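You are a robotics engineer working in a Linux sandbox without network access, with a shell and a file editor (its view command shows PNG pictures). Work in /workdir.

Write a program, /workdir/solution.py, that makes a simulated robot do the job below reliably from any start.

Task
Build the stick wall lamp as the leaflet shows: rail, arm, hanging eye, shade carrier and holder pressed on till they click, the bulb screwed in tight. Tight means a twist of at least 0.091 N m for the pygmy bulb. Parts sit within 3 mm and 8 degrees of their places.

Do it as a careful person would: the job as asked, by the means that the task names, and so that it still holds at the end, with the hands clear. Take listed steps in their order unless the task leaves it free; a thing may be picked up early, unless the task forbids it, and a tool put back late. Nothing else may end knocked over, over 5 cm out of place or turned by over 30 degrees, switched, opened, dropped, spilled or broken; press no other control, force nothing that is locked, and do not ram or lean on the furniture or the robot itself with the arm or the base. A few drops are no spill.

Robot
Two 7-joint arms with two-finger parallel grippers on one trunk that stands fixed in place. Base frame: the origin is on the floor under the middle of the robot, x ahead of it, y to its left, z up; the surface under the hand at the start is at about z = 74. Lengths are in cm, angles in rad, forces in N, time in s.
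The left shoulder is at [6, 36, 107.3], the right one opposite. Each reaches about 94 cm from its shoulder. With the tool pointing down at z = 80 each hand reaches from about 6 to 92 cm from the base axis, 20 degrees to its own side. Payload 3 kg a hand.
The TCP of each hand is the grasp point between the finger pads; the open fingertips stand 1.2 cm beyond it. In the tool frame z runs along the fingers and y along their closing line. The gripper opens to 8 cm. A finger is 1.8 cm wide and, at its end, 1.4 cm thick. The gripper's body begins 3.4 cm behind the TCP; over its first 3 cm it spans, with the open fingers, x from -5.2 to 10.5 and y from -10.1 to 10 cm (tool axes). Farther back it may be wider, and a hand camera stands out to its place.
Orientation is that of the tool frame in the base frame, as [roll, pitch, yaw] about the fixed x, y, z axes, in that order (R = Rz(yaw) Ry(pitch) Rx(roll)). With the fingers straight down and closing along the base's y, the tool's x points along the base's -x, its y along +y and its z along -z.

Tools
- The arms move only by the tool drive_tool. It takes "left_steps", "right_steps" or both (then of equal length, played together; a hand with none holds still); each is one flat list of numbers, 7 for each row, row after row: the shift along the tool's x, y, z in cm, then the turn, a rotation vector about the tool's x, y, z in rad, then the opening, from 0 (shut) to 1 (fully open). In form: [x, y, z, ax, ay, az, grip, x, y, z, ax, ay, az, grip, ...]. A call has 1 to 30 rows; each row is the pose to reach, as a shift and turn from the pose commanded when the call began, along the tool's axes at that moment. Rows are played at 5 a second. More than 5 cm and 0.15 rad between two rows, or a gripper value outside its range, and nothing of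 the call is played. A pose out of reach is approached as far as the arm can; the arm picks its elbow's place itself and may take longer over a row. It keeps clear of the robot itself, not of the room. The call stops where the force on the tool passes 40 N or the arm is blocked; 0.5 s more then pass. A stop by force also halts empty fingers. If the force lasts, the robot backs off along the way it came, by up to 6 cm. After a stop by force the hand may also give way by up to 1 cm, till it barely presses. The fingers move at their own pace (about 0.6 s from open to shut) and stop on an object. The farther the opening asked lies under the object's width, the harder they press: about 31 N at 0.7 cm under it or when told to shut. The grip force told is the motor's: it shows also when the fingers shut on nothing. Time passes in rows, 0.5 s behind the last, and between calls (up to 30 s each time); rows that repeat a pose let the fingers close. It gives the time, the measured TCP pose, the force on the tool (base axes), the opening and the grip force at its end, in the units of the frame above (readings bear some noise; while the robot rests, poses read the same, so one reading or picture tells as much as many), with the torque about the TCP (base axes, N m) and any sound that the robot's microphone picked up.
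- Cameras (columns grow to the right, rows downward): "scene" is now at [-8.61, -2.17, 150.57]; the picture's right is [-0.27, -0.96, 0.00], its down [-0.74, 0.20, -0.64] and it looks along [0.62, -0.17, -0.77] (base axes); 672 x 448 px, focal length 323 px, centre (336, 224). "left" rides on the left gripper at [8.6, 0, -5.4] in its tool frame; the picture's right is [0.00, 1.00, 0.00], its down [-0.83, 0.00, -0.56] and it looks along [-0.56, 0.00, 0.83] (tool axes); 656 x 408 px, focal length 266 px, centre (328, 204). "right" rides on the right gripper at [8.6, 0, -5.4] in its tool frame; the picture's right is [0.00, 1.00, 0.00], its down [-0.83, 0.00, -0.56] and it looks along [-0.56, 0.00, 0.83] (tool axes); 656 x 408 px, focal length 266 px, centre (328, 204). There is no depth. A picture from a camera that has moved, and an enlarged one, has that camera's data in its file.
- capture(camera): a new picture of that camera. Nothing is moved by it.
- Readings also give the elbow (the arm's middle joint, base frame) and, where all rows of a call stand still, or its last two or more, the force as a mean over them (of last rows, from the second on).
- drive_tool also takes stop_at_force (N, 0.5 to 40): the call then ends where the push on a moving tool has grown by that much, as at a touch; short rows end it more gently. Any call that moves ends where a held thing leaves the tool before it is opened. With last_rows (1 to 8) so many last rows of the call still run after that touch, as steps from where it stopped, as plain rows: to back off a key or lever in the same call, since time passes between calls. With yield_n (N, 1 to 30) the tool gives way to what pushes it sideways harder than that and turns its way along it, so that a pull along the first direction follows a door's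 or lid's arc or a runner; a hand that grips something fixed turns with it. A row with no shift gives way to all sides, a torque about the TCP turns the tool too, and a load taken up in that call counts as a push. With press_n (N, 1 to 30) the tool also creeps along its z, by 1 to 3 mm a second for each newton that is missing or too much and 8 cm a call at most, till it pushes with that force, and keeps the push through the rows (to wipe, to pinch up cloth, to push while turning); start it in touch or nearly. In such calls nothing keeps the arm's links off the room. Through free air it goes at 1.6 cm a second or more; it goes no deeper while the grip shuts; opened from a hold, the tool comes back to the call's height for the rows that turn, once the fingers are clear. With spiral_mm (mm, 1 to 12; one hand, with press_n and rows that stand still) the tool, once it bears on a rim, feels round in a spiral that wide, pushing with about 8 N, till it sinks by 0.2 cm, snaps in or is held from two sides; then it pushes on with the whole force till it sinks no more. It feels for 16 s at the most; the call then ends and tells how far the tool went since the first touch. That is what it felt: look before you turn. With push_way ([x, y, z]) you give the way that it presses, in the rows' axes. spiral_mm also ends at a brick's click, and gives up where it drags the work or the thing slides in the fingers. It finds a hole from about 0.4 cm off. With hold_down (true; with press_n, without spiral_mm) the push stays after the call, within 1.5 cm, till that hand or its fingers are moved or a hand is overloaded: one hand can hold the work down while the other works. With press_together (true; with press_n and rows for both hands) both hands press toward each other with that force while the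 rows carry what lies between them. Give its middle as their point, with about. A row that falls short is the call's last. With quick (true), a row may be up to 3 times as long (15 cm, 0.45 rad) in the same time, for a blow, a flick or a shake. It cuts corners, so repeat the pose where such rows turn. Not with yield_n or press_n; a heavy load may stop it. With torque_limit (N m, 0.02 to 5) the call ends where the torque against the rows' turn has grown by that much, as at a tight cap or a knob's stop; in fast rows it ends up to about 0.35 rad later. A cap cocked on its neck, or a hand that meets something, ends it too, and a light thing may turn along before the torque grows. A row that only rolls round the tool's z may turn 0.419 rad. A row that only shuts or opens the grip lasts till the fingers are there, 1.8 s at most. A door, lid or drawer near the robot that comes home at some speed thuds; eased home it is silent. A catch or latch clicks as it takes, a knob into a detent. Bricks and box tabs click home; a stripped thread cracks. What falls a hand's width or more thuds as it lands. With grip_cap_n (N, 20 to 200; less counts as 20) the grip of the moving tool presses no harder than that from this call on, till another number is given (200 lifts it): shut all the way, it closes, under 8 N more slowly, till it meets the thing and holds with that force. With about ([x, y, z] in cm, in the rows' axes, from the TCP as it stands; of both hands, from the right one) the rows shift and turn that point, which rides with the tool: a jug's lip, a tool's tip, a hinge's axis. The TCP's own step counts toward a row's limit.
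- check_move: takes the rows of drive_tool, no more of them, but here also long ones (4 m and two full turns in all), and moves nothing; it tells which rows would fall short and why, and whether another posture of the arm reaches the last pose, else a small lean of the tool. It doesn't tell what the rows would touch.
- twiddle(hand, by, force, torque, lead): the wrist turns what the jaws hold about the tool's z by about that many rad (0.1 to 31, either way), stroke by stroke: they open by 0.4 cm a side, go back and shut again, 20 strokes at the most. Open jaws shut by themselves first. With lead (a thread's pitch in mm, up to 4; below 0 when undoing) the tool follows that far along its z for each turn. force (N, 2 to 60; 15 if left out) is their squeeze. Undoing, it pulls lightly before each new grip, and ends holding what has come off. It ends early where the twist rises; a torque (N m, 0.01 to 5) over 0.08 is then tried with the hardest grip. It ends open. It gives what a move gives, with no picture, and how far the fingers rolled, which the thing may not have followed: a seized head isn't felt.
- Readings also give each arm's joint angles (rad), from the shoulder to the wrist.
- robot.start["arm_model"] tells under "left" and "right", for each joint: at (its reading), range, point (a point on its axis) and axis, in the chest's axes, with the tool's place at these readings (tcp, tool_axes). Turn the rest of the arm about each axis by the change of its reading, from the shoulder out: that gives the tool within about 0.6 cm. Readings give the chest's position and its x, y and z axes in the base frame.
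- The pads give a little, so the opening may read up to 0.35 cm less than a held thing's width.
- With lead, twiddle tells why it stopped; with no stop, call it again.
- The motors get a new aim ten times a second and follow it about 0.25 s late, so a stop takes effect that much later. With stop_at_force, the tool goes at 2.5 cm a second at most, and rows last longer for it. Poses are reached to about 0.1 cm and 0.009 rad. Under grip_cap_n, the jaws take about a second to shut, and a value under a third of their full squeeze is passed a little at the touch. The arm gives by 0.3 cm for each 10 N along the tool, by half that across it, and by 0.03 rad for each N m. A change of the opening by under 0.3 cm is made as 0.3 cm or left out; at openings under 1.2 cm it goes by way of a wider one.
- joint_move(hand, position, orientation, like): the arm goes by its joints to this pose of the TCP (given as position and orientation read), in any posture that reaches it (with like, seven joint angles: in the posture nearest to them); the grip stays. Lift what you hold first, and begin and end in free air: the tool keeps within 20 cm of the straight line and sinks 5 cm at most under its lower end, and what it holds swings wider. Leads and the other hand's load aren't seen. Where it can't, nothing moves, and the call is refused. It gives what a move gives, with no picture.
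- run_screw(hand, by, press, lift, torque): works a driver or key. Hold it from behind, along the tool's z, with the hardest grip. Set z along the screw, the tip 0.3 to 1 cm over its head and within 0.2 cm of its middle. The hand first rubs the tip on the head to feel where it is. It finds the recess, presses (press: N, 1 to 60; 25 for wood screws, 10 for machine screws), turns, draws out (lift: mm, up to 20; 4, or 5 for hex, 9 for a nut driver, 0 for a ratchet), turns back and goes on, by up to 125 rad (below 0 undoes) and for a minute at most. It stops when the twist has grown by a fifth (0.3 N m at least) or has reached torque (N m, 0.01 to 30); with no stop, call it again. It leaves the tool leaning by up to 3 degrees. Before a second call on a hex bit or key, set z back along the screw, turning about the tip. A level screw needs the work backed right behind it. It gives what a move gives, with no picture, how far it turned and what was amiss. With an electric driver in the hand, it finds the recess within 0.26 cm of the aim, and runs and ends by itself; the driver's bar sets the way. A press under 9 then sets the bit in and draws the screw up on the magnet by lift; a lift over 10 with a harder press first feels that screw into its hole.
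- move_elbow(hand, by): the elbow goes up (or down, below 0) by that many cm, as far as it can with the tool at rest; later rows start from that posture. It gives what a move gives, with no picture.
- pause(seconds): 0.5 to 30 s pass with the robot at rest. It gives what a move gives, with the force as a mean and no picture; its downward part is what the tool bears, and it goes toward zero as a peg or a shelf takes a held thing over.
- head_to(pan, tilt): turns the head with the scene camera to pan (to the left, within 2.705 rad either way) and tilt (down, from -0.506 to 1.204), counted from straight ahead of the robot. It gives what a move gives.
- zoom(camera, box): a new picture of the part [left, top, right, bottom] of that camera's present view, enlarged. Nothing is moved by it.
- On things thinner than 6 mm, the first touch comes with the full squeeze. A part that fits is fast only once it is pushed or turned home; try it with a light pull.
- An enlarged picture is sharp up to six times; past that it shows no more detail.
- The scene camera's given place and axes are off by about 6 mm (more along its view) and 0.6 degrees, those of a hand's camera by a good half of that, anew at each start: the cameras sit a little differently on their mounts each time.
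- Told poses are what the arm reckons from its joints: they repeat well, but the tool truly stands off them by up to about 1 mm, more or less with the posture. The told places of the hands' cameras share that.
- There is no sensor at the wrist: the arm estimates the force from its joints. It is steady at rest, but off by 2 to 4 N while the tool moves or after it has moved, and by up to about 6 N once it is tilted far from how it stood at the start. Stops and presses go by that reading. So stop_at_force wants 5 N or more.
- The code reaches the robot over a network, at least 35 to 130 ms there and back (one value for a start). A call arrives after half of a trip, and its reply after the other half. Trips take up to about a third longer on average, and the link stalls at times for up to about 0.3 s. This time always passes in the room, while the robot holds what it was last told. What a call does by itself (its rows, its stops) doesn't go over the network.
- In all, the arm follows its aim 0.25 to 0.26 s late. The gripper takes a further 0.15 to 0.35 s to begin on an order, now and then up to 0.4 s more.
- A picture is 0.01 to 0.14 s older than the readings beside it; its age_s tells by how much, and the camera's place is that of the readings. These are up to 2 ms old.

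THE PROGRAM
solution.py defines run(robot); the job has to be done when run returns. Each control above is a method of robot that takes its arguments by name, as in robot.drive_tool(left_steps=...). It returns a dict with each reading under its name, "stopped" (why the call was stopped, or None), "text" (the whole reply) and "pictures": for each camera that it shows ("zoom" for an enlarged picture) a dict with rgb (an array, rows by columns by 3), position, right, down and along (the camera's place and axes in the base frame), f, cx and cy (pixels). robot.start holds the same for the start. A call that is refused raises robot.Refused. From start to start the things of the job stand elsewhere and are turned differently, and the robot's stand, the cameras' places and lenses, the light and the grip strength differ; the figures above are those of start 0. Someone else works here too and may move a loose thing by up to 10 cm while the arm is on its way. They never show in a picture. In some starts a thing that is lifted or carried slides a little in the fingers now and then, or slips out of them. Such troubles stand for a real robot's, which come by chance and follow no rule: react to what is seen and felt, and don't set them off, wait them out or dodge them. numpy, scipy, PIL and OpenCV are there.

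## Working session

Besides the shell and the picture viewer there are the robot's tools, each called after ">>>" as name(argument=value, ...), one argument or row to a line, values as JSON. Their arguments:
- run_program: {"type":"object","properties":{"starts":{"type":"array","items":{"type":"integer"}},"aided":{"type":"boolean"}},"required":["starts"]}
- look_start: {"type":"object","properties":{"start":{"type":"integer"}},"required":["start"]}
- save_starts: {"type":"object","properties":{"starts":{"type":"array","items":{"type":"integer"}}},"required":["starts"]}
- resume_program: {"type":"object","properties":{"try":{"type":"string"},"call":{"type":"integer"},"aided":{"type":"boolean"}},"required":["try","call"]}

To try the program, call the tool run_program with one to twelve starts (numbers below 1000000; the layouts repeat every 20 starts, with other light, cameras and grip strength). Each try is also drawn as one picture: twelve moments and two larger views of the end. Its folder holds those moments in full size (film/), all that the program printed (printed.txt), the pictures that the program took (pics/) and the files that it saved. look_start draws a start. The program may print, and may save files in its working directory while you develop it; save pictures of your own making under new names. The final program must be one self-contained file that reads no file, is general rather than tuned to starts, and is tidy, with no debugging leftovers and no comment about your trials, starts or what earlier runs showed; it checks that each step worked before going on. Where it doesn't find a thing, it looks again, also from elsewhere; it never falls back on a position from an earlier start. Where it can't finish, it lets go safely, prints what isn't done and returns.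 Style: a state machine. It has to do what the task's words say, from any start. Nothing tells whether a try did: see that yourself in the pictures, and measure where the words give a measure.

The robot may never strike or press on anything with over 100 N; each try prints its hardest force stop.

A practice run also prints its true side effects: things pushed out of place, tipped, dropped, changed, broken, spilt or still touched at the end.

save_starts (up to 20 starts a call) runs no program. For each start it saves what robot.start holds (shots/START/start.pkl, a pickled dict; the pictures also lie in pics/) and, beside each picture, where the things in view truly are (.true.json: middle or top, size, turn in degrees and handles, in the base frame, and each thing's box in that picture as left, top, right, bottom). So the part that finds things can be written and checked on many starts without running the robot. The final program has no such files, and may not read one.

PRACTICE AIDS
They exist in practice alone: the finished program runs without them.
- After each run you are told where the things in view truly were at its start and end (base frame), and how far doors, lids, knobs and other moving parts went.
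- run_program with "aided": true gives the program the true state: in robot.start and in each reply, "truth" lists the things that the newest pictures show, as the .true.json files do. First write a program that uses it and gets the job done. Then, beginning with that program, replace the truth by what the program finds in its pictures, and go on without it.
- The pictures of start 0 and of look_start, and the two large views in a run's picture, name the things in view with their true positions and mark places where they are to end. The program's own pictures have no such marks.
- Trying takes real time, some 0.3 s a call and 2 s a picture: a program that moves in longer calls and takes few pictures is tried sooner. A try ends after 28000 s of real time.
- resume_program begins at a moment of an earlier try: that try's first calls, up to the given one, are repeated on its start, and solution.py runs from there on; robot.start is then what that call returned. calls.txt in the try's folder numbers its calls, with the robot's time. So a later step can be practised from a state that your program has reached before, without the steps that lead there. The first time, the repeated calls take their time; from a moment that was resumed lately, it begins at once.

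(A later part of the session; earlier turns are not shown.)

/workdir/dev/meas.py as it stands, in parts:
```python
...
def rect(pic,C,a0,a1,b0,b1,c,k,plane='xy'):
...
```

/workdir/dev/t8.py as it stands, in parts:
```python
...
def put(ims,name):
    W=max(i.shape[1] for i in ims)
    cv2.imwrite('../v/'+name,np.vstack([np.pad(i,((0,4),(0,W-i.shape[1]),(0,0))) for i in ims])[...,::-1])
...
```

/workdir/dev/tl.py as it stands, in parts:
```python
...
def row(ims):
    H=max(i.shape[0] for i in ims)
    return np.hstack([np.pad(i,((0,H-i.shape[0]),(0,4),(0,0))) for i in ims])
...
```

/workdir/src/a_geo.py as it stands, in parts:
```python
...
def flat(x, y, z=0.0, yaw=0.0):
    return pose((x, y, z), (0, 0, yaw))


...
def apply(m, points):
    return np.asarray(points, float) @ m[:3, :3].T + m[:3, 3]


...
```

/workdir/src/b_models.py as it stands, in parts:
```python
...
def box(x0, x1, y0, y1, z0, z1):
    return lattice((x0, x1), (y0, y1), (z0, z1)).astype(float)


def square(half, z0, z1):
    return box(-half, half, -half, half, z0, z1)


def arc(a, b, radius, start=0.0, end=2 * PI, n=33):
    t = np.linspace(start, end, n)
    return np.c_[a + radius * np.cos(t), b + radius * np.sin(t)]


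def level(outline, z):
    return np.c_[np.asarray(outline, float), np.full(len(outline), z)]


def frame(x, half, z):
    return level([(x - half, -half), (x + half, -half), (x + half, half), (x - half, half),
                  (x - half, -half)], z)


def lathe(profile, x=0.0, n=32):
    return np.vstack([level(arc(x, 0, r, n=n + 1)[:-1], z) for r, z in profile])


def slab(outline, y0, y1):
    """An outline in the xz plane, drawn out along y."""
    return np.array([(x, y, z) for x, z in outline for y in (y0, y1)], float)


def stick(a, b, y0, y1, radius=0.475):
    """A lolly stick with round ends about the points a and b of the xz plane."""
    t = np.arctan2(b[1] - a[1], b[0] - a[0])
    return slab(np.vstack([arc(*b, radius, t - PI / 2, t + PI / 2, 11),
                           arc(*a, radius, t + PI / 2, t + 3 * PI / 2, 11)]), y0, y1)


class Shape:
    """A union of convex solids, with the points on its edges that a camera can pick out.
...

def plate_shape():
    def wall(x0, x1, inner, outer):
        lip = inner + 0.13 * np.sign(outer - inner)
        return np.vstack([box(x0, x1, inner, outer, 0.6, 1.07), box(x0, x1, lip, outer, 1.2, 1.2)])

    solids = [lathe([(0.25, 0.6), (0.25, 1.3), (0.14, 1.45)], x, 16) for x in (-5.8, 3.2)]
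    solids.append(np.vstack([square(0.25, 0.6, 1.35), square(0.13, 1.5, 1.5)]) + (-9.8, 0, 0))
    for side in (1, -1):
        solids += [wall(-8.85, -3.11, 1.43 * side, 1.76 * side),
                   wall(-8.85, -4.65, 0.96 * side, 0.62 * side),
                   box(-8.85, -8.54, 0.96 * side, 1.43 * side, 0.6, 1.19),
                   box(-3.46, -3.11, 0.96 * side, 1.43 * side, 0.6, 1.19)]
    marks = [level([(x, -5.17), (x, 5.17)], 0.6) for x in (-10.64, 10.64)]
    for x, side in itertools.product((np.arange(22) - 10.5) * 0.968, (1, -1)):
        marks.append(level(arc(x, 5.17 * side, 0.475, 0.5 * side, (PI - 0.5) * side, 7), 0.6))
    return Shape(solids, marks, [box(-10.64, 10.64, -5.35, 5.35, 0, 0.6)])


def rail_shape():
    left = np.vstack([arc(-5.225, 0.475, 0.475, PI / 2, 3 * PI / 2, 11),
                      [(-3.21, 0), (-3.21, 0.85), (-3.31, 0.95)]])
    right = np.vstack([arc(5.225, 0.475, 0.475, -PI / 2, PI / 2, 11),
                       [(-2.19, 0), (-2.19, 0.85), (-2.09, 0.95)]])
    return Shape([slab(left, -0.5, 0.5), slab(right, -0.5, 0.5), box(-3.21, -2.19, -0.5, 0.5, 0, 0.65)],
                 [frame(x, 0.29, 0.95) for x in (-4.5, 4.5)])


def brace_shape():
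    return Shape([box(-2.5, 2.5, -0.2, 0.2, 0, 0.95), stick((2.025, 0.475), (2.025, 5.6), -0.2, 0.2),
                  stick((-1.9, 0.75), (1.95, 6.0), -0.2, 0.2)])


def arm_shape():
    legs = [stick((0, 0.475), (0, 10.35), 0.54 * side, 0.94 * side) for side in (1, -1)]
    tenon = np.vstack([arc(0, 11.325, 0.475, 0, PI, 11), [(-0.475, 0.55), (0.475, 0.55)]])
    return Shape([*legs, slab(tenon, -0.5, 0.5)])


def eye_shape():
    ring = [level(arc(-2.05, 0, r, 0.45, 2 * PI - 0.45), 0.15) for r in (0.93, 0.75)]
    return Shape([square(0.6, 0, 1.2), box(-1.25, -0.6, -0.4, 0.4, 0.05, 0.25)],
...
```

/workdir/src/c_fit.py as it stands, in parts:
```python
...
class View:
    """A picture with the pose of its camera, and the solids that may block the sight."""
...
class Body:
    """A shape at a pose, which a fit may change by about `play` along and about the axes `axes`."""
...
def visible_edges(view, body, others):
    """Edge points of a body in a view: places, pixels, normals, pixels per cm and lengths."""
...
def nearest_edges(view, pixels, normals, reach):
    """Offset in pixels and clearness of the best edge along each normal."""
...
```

View /workdir/v/a.png

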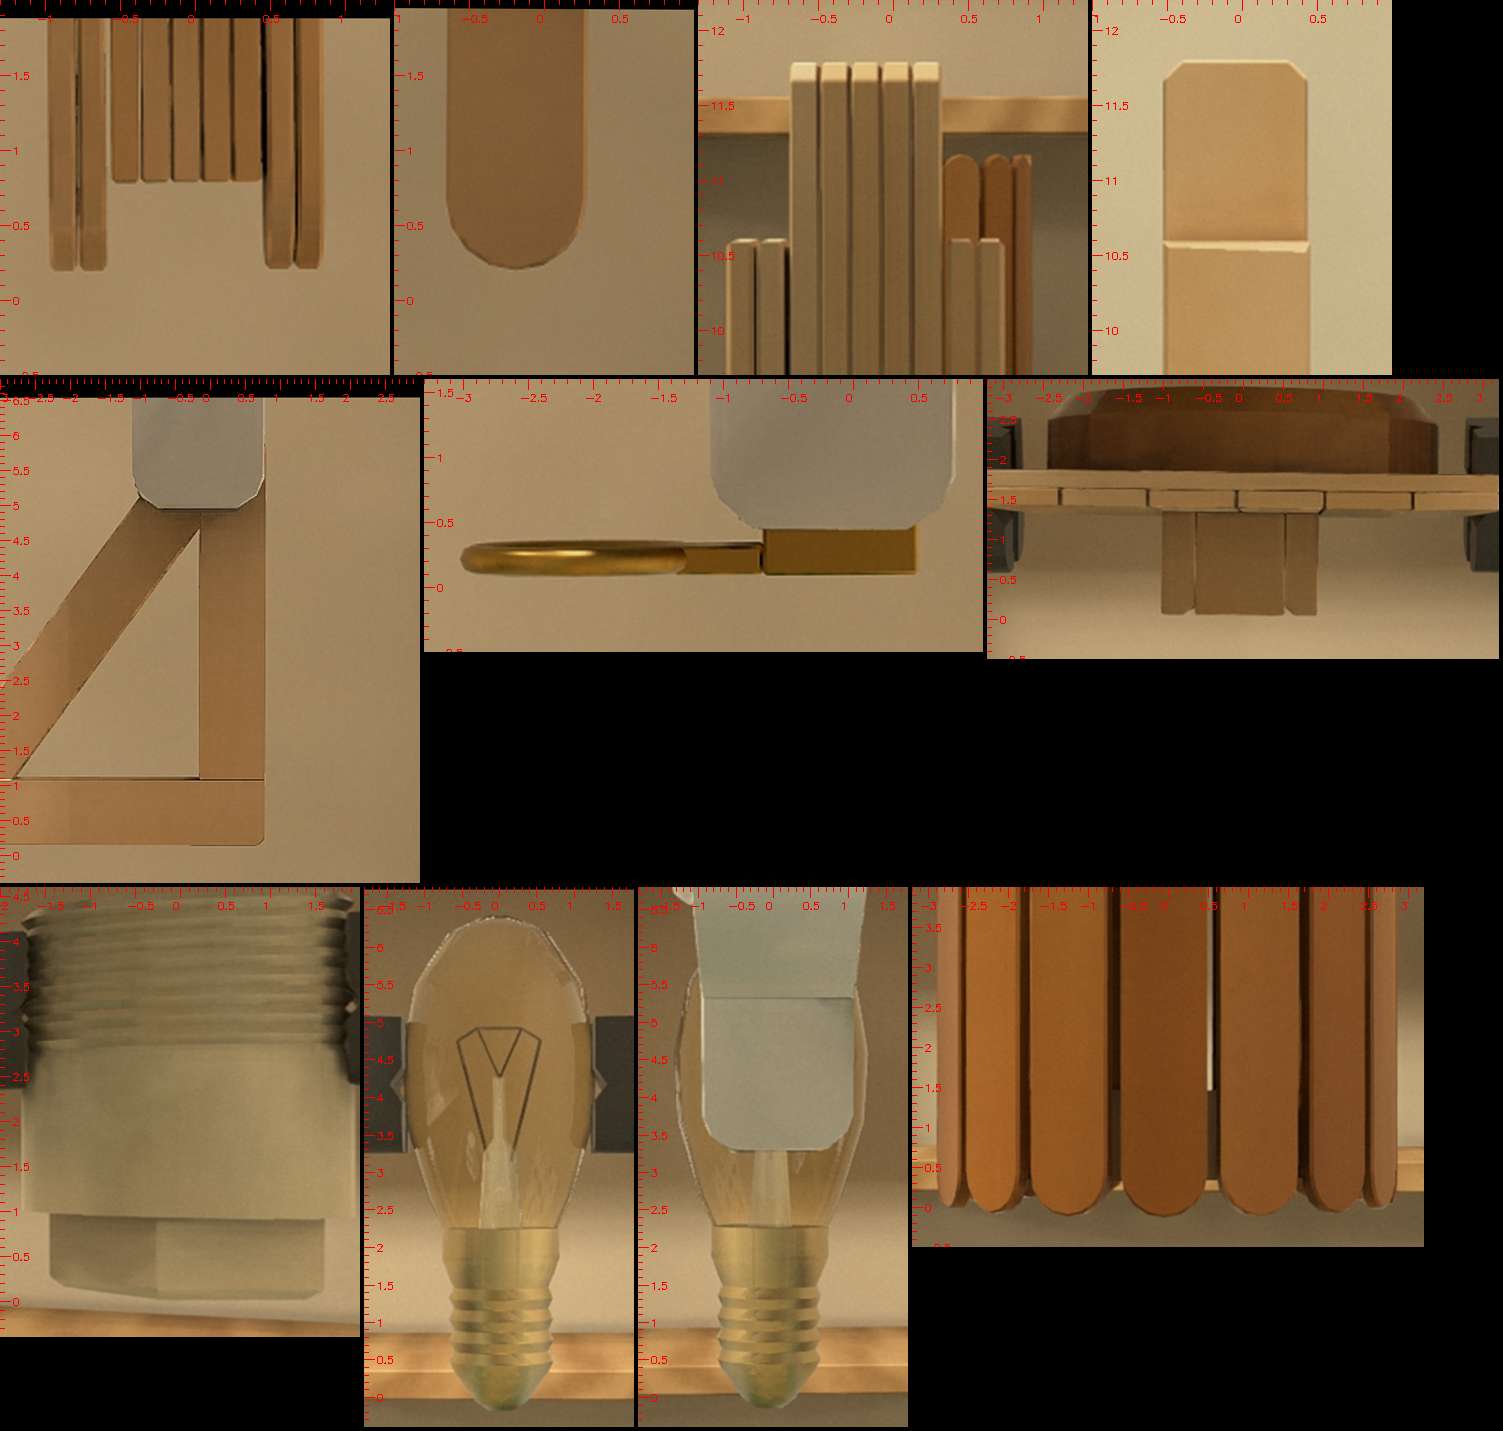

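```bash
cd /workdir/dev; cat > t12.py <<'E'
from tl import *
S=pickle.load(open('S2.pkl','rb'))
def plate(p):
    marks = [level([(x, -5.17), (x, 5.17)], 0.6) for x in (-p['X'], p['X'])]
    for x, side in itertools.product((np.arange(22) - 10.5) * p['pitch'], (1, -1)):
        marks.append(level(arc(x+p['o'], p['Y'] * side, p['r'], 0.5 * side, (PI - 0.5) * side, 7), 0.6))
    return Shape([], marks, [box(-10.6, 10.6, -5.3, 5.3, 0, 0.6)])
def brace(p):
    return Shape([box(-2.5, 2.5, -p['t'], p['t'], 0, p['h']), box(p['x0'],2.5,-p['t'],p['t'],p['h'],p['zu']), stick((p['ax'], 0.8), (p['bx'], p['bz']), -p['t'], p['t'],p['r'])])
def eye(p):
    ring = [level(arc(p['cx'], 0, r, 0.45, 2 * PI - 0.45), p['zr']) for r in (p['r1'], p['r0'])]
    return Shape([square(p['a'], 0, p['h']), box(-1.25, -p['a'], -p['w'], p['w'], 0.0, p['zt'])],[frame(0, p['hole'], p['h']), *ring], [lathe([(0.9, 0.05), (0.9, 0.1)], -2.05, 12)], 0.08)
def carrier(p):
    ring = lathe([(p['r'], p['z1']), (p['r'], p['z2']), (p['r2'], p['z3'])])
    return Shape([square(0.93, 0, 1.2), square(p['a'], p['z0'], p['z1']), ring], [frame(0, p['b'], p['z3'])])
def holder(p):
    return Shape([lathe([(p['r'], p['z0']), (p['r'], p['z1']),(p['r2'],p['z2'])])], [level(arc(0, 0, p['b']), p['z2']),level(arc(0, 0, p['b2']), p['z3'])])
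def bulb(p): return Shape([lathe([(p['r'], 1.8), (p['r'], p['z'])], n=24)])
def shade(p):
    return Shape([apply(flat(0, 0, 0, k * PI / 8), stick((0,p['w']),(0,p['h']-p['w']), p['r0'], p['r1'],p['w'])) for k in range(16)], step=0.3)
def arm(p):
    w=p['w']
    legs = [slab(np.vstack([arc(0,w,w,PI,2*PI,11),[(w,p['zs']),(-w,p['zs'])]]), p['y0'] * side, p['y1'] * side) for side in (1, -1)]
    tenon = np.vstack([box(-w,w,-p['y'],p['y'],0.6,p['zc']),box(-p['wc'],p['wc'],-p['y'],p['y'],p['zt'],p['zt'])])
    return Shape([*legs, tenon])
J={'plate':(plate,range(8),(0,2,0),dict(X=10.64,pitch=.968,o=0,Y=5.17,r=.475)),
'brace':(brace,range(16,20),(-18.5,.5,0),dict(t=.2,h=.95,x0=1.55,zu=5.8,ax=-1.86,bx=1.95,bz=6.0,r=.475)),
'eye':(eye,range(12,16),(-30,-4.5,0),dict(cx=-2.05,zr=.12,r1=.93,r0=.73,a=.59,h=1.2,w=.4,zt=.2,hole=.29)),
'arm':(arm,range(20,24),(-29,6,0),dict(w=.475,zs=10.6,y0=.54,y1=.94,y=.5,zc=11.68,wc=.35,zt=11.8)),
'carrier':(carrier,range(24,27),(19,-7.5,0),dict(r=2.42,z0=1.2,z1=1.6,z2=2.3,r2=2.2,z3=2.6,a=2.9,b=1.05)),
'holder':(holder,range(27,30),(19,4.5,0),dict(r=1.5,z0=1,z1=4.3,r2=1.4,z2=4.4,b=.9,b2=.72,z3=4.2)),
'bulb':(bulb,range(30,33),(29.5,-7.5,0),dict(r=.8,z=2.3)),
'shade':(shade,range(33,36),(29.5,5.5,0),dict(w=.475,h=11.4,r0=2.6,r1=2.8))}
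for n in sys.argv[1:]:
    fn,idx,pos,p=J[n]; V=[View(S[i]['zoom'],S[i]['Cz']) for i in idx]
    def sc(p,s):
        b=Body(fn(p),flat(*pos)); a=0;t=0
        for v in V:
            P,px,nn,scale,L=visible_edges(v,b,[])
            if not len(P): continue
            off,cl=nearest_edges(v,px,nn,0.1*np.median(scale)); a+=(L*cl*np.exp(-(off/scale/s)**2)).sum(); t+=L.sum()
        return a/t
    s0=sc(p,.03)
    for st,s in((.06,.06),(.03,.04),(.015,.03),(.008,.03)):
        best=sc(p,s)
        for k in p:
            for sg in(1,-1):
                for it in range(4):
                    q=dict(p);q[k]+=sg*st*(.1 if k=='pitch' else 1); x=sc(q,s)
                    if x>best+2e-4: best=x;p=q
                    else: break
    print(n,'%.2f->%.2f'%(s0,best),{k:round(v,3) for k,v in p.items()})
E
python3 t12.py plate brace eye arm & python3 t12.py carrier holder bulb shade; wait
```

```text
plate 0.66->0.72 {'X': 10.648, 'pitch': 0.978, 'o': -0.015, 'Y': 5.26, 'r': 0.475}
brace 0.58->0.66 {'t': 0.185, 'h': 0.943, 'x0': 1.543, 'zu': 5.793, 'ax': -1.838, 'bx': 1.973, 'bz': 6.0, 'r': 0.46}
eye 0.67->0.74 {'cx': -2.05, 'zr': 0.105, 'r1': 0.93, 'r0': 0.842, 'a': 0.59, 'h': 1.17, 'w': 0.393, 'zt': 0.192, 'hole': 0.29}
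arm 0.56->0.65 {'w': 0.475, 'zs': 10.6, 'y0': 0.578, 'y1': 0.918, 'y': 0.493, 'zc': 11.695, 'wc': 0.35, 'zt': 11.77}
carrier 0.63->0.86 {'r': 2.442, 'z0': 1.243, 'z1': 1.645, 'z2': 2.345, 'r2': 2.2, 'z3': 2.66, 'a': 2.893, 'b': 1.042}
holder 0.78->0.85 {'r': 1.5, 'z0': 0.985, 'z1': 4.345, 'r2': 1.4, 'z2': 4.4, 'b': 0.9, 'b2': 0.72, 'z3': 4.2}
bulb 0.78->0.85 {'r': 0.785, 'z': 2.292}
shade 0.61->0.69 {'w': 0.467, 'h': 11.378, 'r0': 2.637, 'r1': 2.8}
```

```bash
cd /workdir/dev; cat > t13.py <<'E'
from t8 import *
S=pickle.load(open('S2.pkl','rb'))
put([rect(S[4]['pic'],S[4]['C'],-11.5,11.5,-4.5,8.5,.6,50)],'a.png')
E
python3 t13.py
```

```text
(no output)
```

View /workdir/v/a.png

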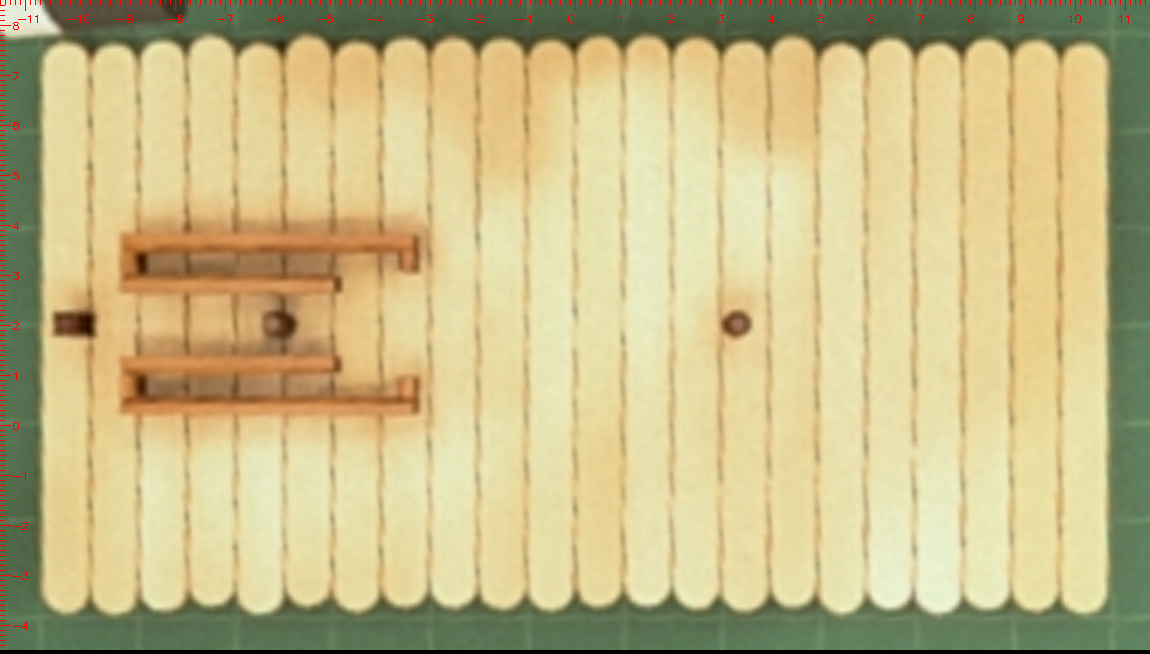

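```bash
cd /workdir/src; python3 - <<'E'
s=open('b_models.py').read()
i=s.index('def plate_shape')
s=s[:i]+'''def plate_shape():
    def wall(x0, x1, inner, outer):
        lip = inner + 0.13 * np.sign(outer - inner)
        return np.vstack([box(x0, x1, inner, outer, 0.6, 1.07), box(x0, x1, lip, outer, 1.2, 1.2)])

    solids = [lathe([(0.25, 0.6), (0.25, 1.3), (0.14, 1.45)], x, 16) for x in (-5.8, 3.2)]
    solids.append(np.vstack([square(0.25, 0.6, 1.35), square(0.13, 1.5, 1.5)]) + (-9.8, 0, 0))
    for side in (1, -1):
        solids += [wall(-8.85, -3.11, 1.43 * side, 1.76 * side),
                   wall(-8.85, -4.65, 0.96 * side, 0.62 * side),
                   box(-8.85, -8.54, 0.96 * side, 1.43 * side, 0.6, 1.19),
                   box(-3.46, -3.11, 1.05 * side, 1.43 * side, 0.6, 1.19)]
    ends = [level([(x, -5.1), (x, 5.1)], 0.6) for x in (-10.65, 10.65)]
    return Shape(solids, ends, [box(-10.65, 10.65, -5.55, 5.55, 0, 0.6)])


def rail_shape(*stand):
    left = np.vstack([arc(-5.225, 0.475, 0.475, PI / 2, 3 * PI / 2, 11),
                      [(-3.21, 0), (-3.21, 0.85), (-3.31, 0.95)]])
    right = np.vstack([arc(5.225, 0.475, 0.475, -PI / 2, PI / 2, 11),
                       [(-2.19, 0), (-2.19, 0.85), (-2.09, 0.95)]])
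    holes = [frame(x, 0.29, z) for x in (-4.5, 4.5) for z in (0, 0.95)]
    return Shape([slab(left, -0.5, 0.5), slab(right, -0.5, 0.5), box(-3.21, -2.19, -0.5, 0.5, 0, 0.65), *stand],
                 holes)


def brace_shape(*stand):
    return Shape([box(-2.5, 2.5, -0.19, 0.19, 0, 0.95), box(1.55, 2.5, -0.19, 0.19, 0.95, 5.8),
                  stick((-1.84, 0.8), (1.97, 6.0), -0.19, 0.19, 0.465), *stand])


def arm_shape(*stand):
    leg = np.vstack([arc(0, 0.475, 0.475, PI, 2 * PI, 11), [(0.475, 10.6), (-0.475, 10.6)]])
    tenon = np.vstack([box(-0.475, 0.475, -0.5, 0.5, 0.6, 11.68), box(-0.35, 0.35, -0.5, 0.5, 11.79, 11.79)])
    return Shape([slab(leg, 0.54, 0.93), slab(leg, -0.54, -0.93), tenon, *stand])


def eye_shape(*stand):
    ring = [level(arc(-2.05, 0, r, 0.45, 2 * PI - 0.45), 0.11) for r in (0.93, 0.72)]
    return Shape([square(0.59, 0, 1.18), box(-1.25, -0.59, -0.39, 0.39, 0, 0.2), *stand],
                 [frame(0, 0.29, 1.18), frame(0, 0.29, 0), *ring],
                 [lathe([(0.9, 0.05), (0.9, 0.1)], -2.05, 12)], step=0.08)


def carrier_shape(*stand):
    ring = lathe([(2.44, 1.64), (2.44, 2.35), (2.2, 2.65)])
    return Shape([square(0.93, 0, 1.24), square(2.89, 1.24, 1.64), ring, *stand], [frame(0, 1.04, 2.65)])


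def holder_shape(*stand):
    barrel = lathe([(1.5, 0.9), (1.5, 4.22), (1.4, 4.3)])
    return Shape([square(0.9, 0, 0.9), barrel, *stand], [level(arc(0, 0, 0.9), 4.3)])


def bulb_shape(*stand):
    thread = lathe([(0.28, 0), (0.66, 0.5), (0.66, 1.6)], n=24)
    cap = lathe([(0.66, 1.6), (0.78, 1.85), (0.78, 2.3)], n=24)
    return Shape([thread, cap, *stand])


def shade_shape(*stand):
    slat = stick((0, 0.47), (0, 10.92), 2.62, 2.8, 0.47)
    return Shape([*(apply(flat(0, 0, 0, k * PI / 8), slat) for k in range(16)), *stand], step=0.3)


'''
open('b_models.py','w').write(s)
E
cd ../dev; cat > t14.py <<'E'
from tl import *
import json
for i in range(20):
    s=pickle.load(open(f'../shots/{i}/start.pkl','rb')); o='%2d'%i
    for c in('scene','left','right'):
        im=np.log(cv2.GaussianBlur(s['pictures'][c]['rgb'].astype(np.float32),(0,0),.8)+5); a=im[...,1]-im[...,0]; b=im[...,1]-im[...,2]
        m=(a>0.03)&(b>0.03); m=cv2.erode(m.astype(np.uint8),np.ones((5,5)))>0
        if m.sum()>200: o+=' | %6d g-r %s g-b %s'%(m.sum(),np.percentile(a[m],[2,50,98]).round(2),np.percentile(b[m],[2,50,98]).round(2))
        else: o+=' | none'
    t=json.load(open(f'../shots/{i}/pics/000_scene.true.json'))['things']
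    print(o,[x['foot_top_z'][0] for x in t if 'plate' in x['name']])
E
python3 t14.py | sed 's/  */ /g'
cat > t15.py <<'E'
from t8 import *
S=pickle.load(open('S2.pkl','rb'))
def R(i,*a,**k): return rect(S[i]['zoom'],S[i]['Cz'],*a,**k)
put([row([R(8,-24.5,-16.5,-10.2,-6.8,.8,60),R(16,-22,-15,-.7,1.7,.8,60),R(20,-30.5,-27.5,4,8,2.4,60),R(27,17,21,2.5,6.5,1.0,60)])],'a.png')
E
python3 t15.py
```

```text
 0 | 11623 g-r [0.21 0.25 0.27] g-b [0.31 0.33 0.36] | 30505 g-r [0.26 0.3 0.33] g-b [0.28 0.31 0.34] | 38955 g-r [0.23 0.27 0.3 ] g-b [0.29 0.31 0.34] [75.9]
 1 | 9546 g-r [0.22 0.26 0.28] g-b [0.32 0.35 0.38] | 54719 g-r [0.2 0.27 0.29] g-b [0.31 0.34 0.38] | 52083 g-r [0.18 0.22 0.24] g-b [0.33 0.36 0.4 ] [75.9]
 2 | 6150 g-r [0.23 0.29 0.32] g-b [0.28 0.31 0.36] | 56280 g-r [0.22 0.27 0.3 ] g-b [0.28 0.31 0.36] | 60625 g-r [0.2 0.25 0.28] g-b [0.29 0.32 0.36] [75.9]
 3 | 10343 g-r [0.19 0.23 0.25] g-b [0.31 0.33 0.37] | 59362 g-r [0.2 0.27 0.3 ] g-b [0.29 0.31 0.36] | 40783 g-r [0.21 0.26 0.28] g-b [0.29 0.31 0.35] [75.9]
 4 | 10754 g-r [0.24 0.29 0.31] g-b [0.29 0.31 0.34] | 36890 g-r [0.2 0.25 0.27] g-b [0.29 0.32 0.35] | 67328 g-r [0.21 0.26 0.28] g-b [0.29 0.31 0.35] [75.9]
 5 | 8757 g-r [0.24 0.28 0.3 ] g-b [0.31 0.34 0.39] | 65297 g-r [0.12 0.16 0.2 ] g-b [0.35 0.38 0.44] | 52759 g-r [0.21 0.26 0.28] g-b [0.29 0.32 0.36] [75.9]
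 6 | 8105 g-r [0.23 0.27 0.29] g-b [0.29 0.31 0.34] | 29022 g-r [0.21 0.26 0.27] g-b [0.3 0.32 0.35] | 61420 g-r [0.24 0.29 0.32] g-b [0.27 0.3 0.32] [75.9]
 7 | 11920 g-r [0.21 0.24 0.26] g-b [0.3 0.33 0.35] | 47129 g-r [0.24 0.29 0.32] g-b [0.28 0.31 0.35] | 42735 g-r [0.19 0.23 0.26] g-b [0.31 0.34 0.37] [75.9]
 8 | 10773 g-r [0.21 0.24 0.27] g-b [0.31 0.34 0.38] | 56031 g-r [0.18 0.24 0.27] g-b [0.32 0.34 0.4 ] | 42997 g-r [0.22 0.27 0.3 ] g-b [0.32 0.34 0.38] [75.9]
 9 | 8660 g-r [0.24 0.28 0.31] g-b [0.29 0.31 0.33] | 56269 g-r [0.22 0.28 0.31] g-b [0.27 0.3 0.32] | 44294 g-r [0.2 0.24 0.26] g-b [0.31 0.33 0.36] [75.9]
10 | 14785 g-r [0.23 0.28 0.31] g-b [0.27 0.3 0.36] | 64444 g-r [0.21 0.26 0.28] g-b [0.3 0.33 0.41] | 95185 g-r [0.2 0.26 0.29] g-b [0.26 0.29 0.33] [75.9]
11 | 13645 g-r [0.25 0.29 0.32] g-b [0.26 0.29 0.33] | 61618 g-r [0.21 0.27 0.3 ] g-b [0.27 0.3 0.38] | 49831 g-r [0.19 0.24 0.26] g-b [0.28 0.31 0.35] [75.9]
12 | 7389 g-r [0.23 0.26 0.28] g-b [0.3 0.33 0.36] | 44569 g-r [0.21 0.25 0.28] g-b [0.31 0.34 0.37] | 46519 g-r [0.21 0.26 0.28] g-b [0.29 0.32 0.36] [75.9]
13 | 11581 g-r [0.23 0.29 0.32] g-b [0.27 0.3 0.33] | 43550 g-r [0.25 0.3 0.33] g-b [0.28 0.31 0.34] | 51038 g-r [0.22 0.27 0.29] g-b [0.3 0.32 0.35] [75.9]
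14 | 10481 g-r [0.22 0.26 0.27] g-b [0.32 0.34 0.36] | 24019 g-r [0.24 0.27 0.29] g-b [0.31 0.34 0.37] | 37197 g-r [0.24 0.28 0.3 ] g-b [0.29 0.32 0.36] [75.9]
15 | 5753 g-r [0.15 0.19 0.21] g-b [0.33 0.36 0.4 ] | 61816 g-r [0.21 0.26 0.29] g-b [0.26 0.28 0.34] | 99177 g-r [0.19 0.25 0.27] g-b [0.28 0.31 0.35] [75.9]
16 | 10941 g-r [0.23 0.26 0.28] g-b [0.3 0.32 0.34] | 40072 g-r [0.24 0.29 0.31] g-b [0.28 0.3 0.34] | 46135 g-r [0.21 0.26 0.29] g-b [0.3 0.33 0.38] [75.9]
17 | 13105 g-r [0.21 0.24 0.27] g-b [0.32 0.35 0.39] | 51955 g-r [0.2 0.25 0.28] g-b [0.3 0.32 0.38] | 57402 g-r [0.21 0.26 0.29] g-b [0.29 0.32 0.36] [75.9]
18 | 9826 g-r [0.24 0.29 0.3 ] g-b [0.3 0.32 0.34] | 25064 g-r [0.25 0.29 0.32] g-b [0.29 0.32 0.36] | 43388 g-r [0.21 0.25 0.27] g-b [0.31 0.33 0.37] [75.9]
19 | 11666 g-r [0.23 0.29 0.32] g-b [0.27 0.3 0.34] | 45801 g-r [0.21 0.26 0.28] g-b [0.28 0.3 0.34] | 85258 g-r [0.25 0.31 0.34] g-b [0.24 0.28 0.31] [75.9]
```

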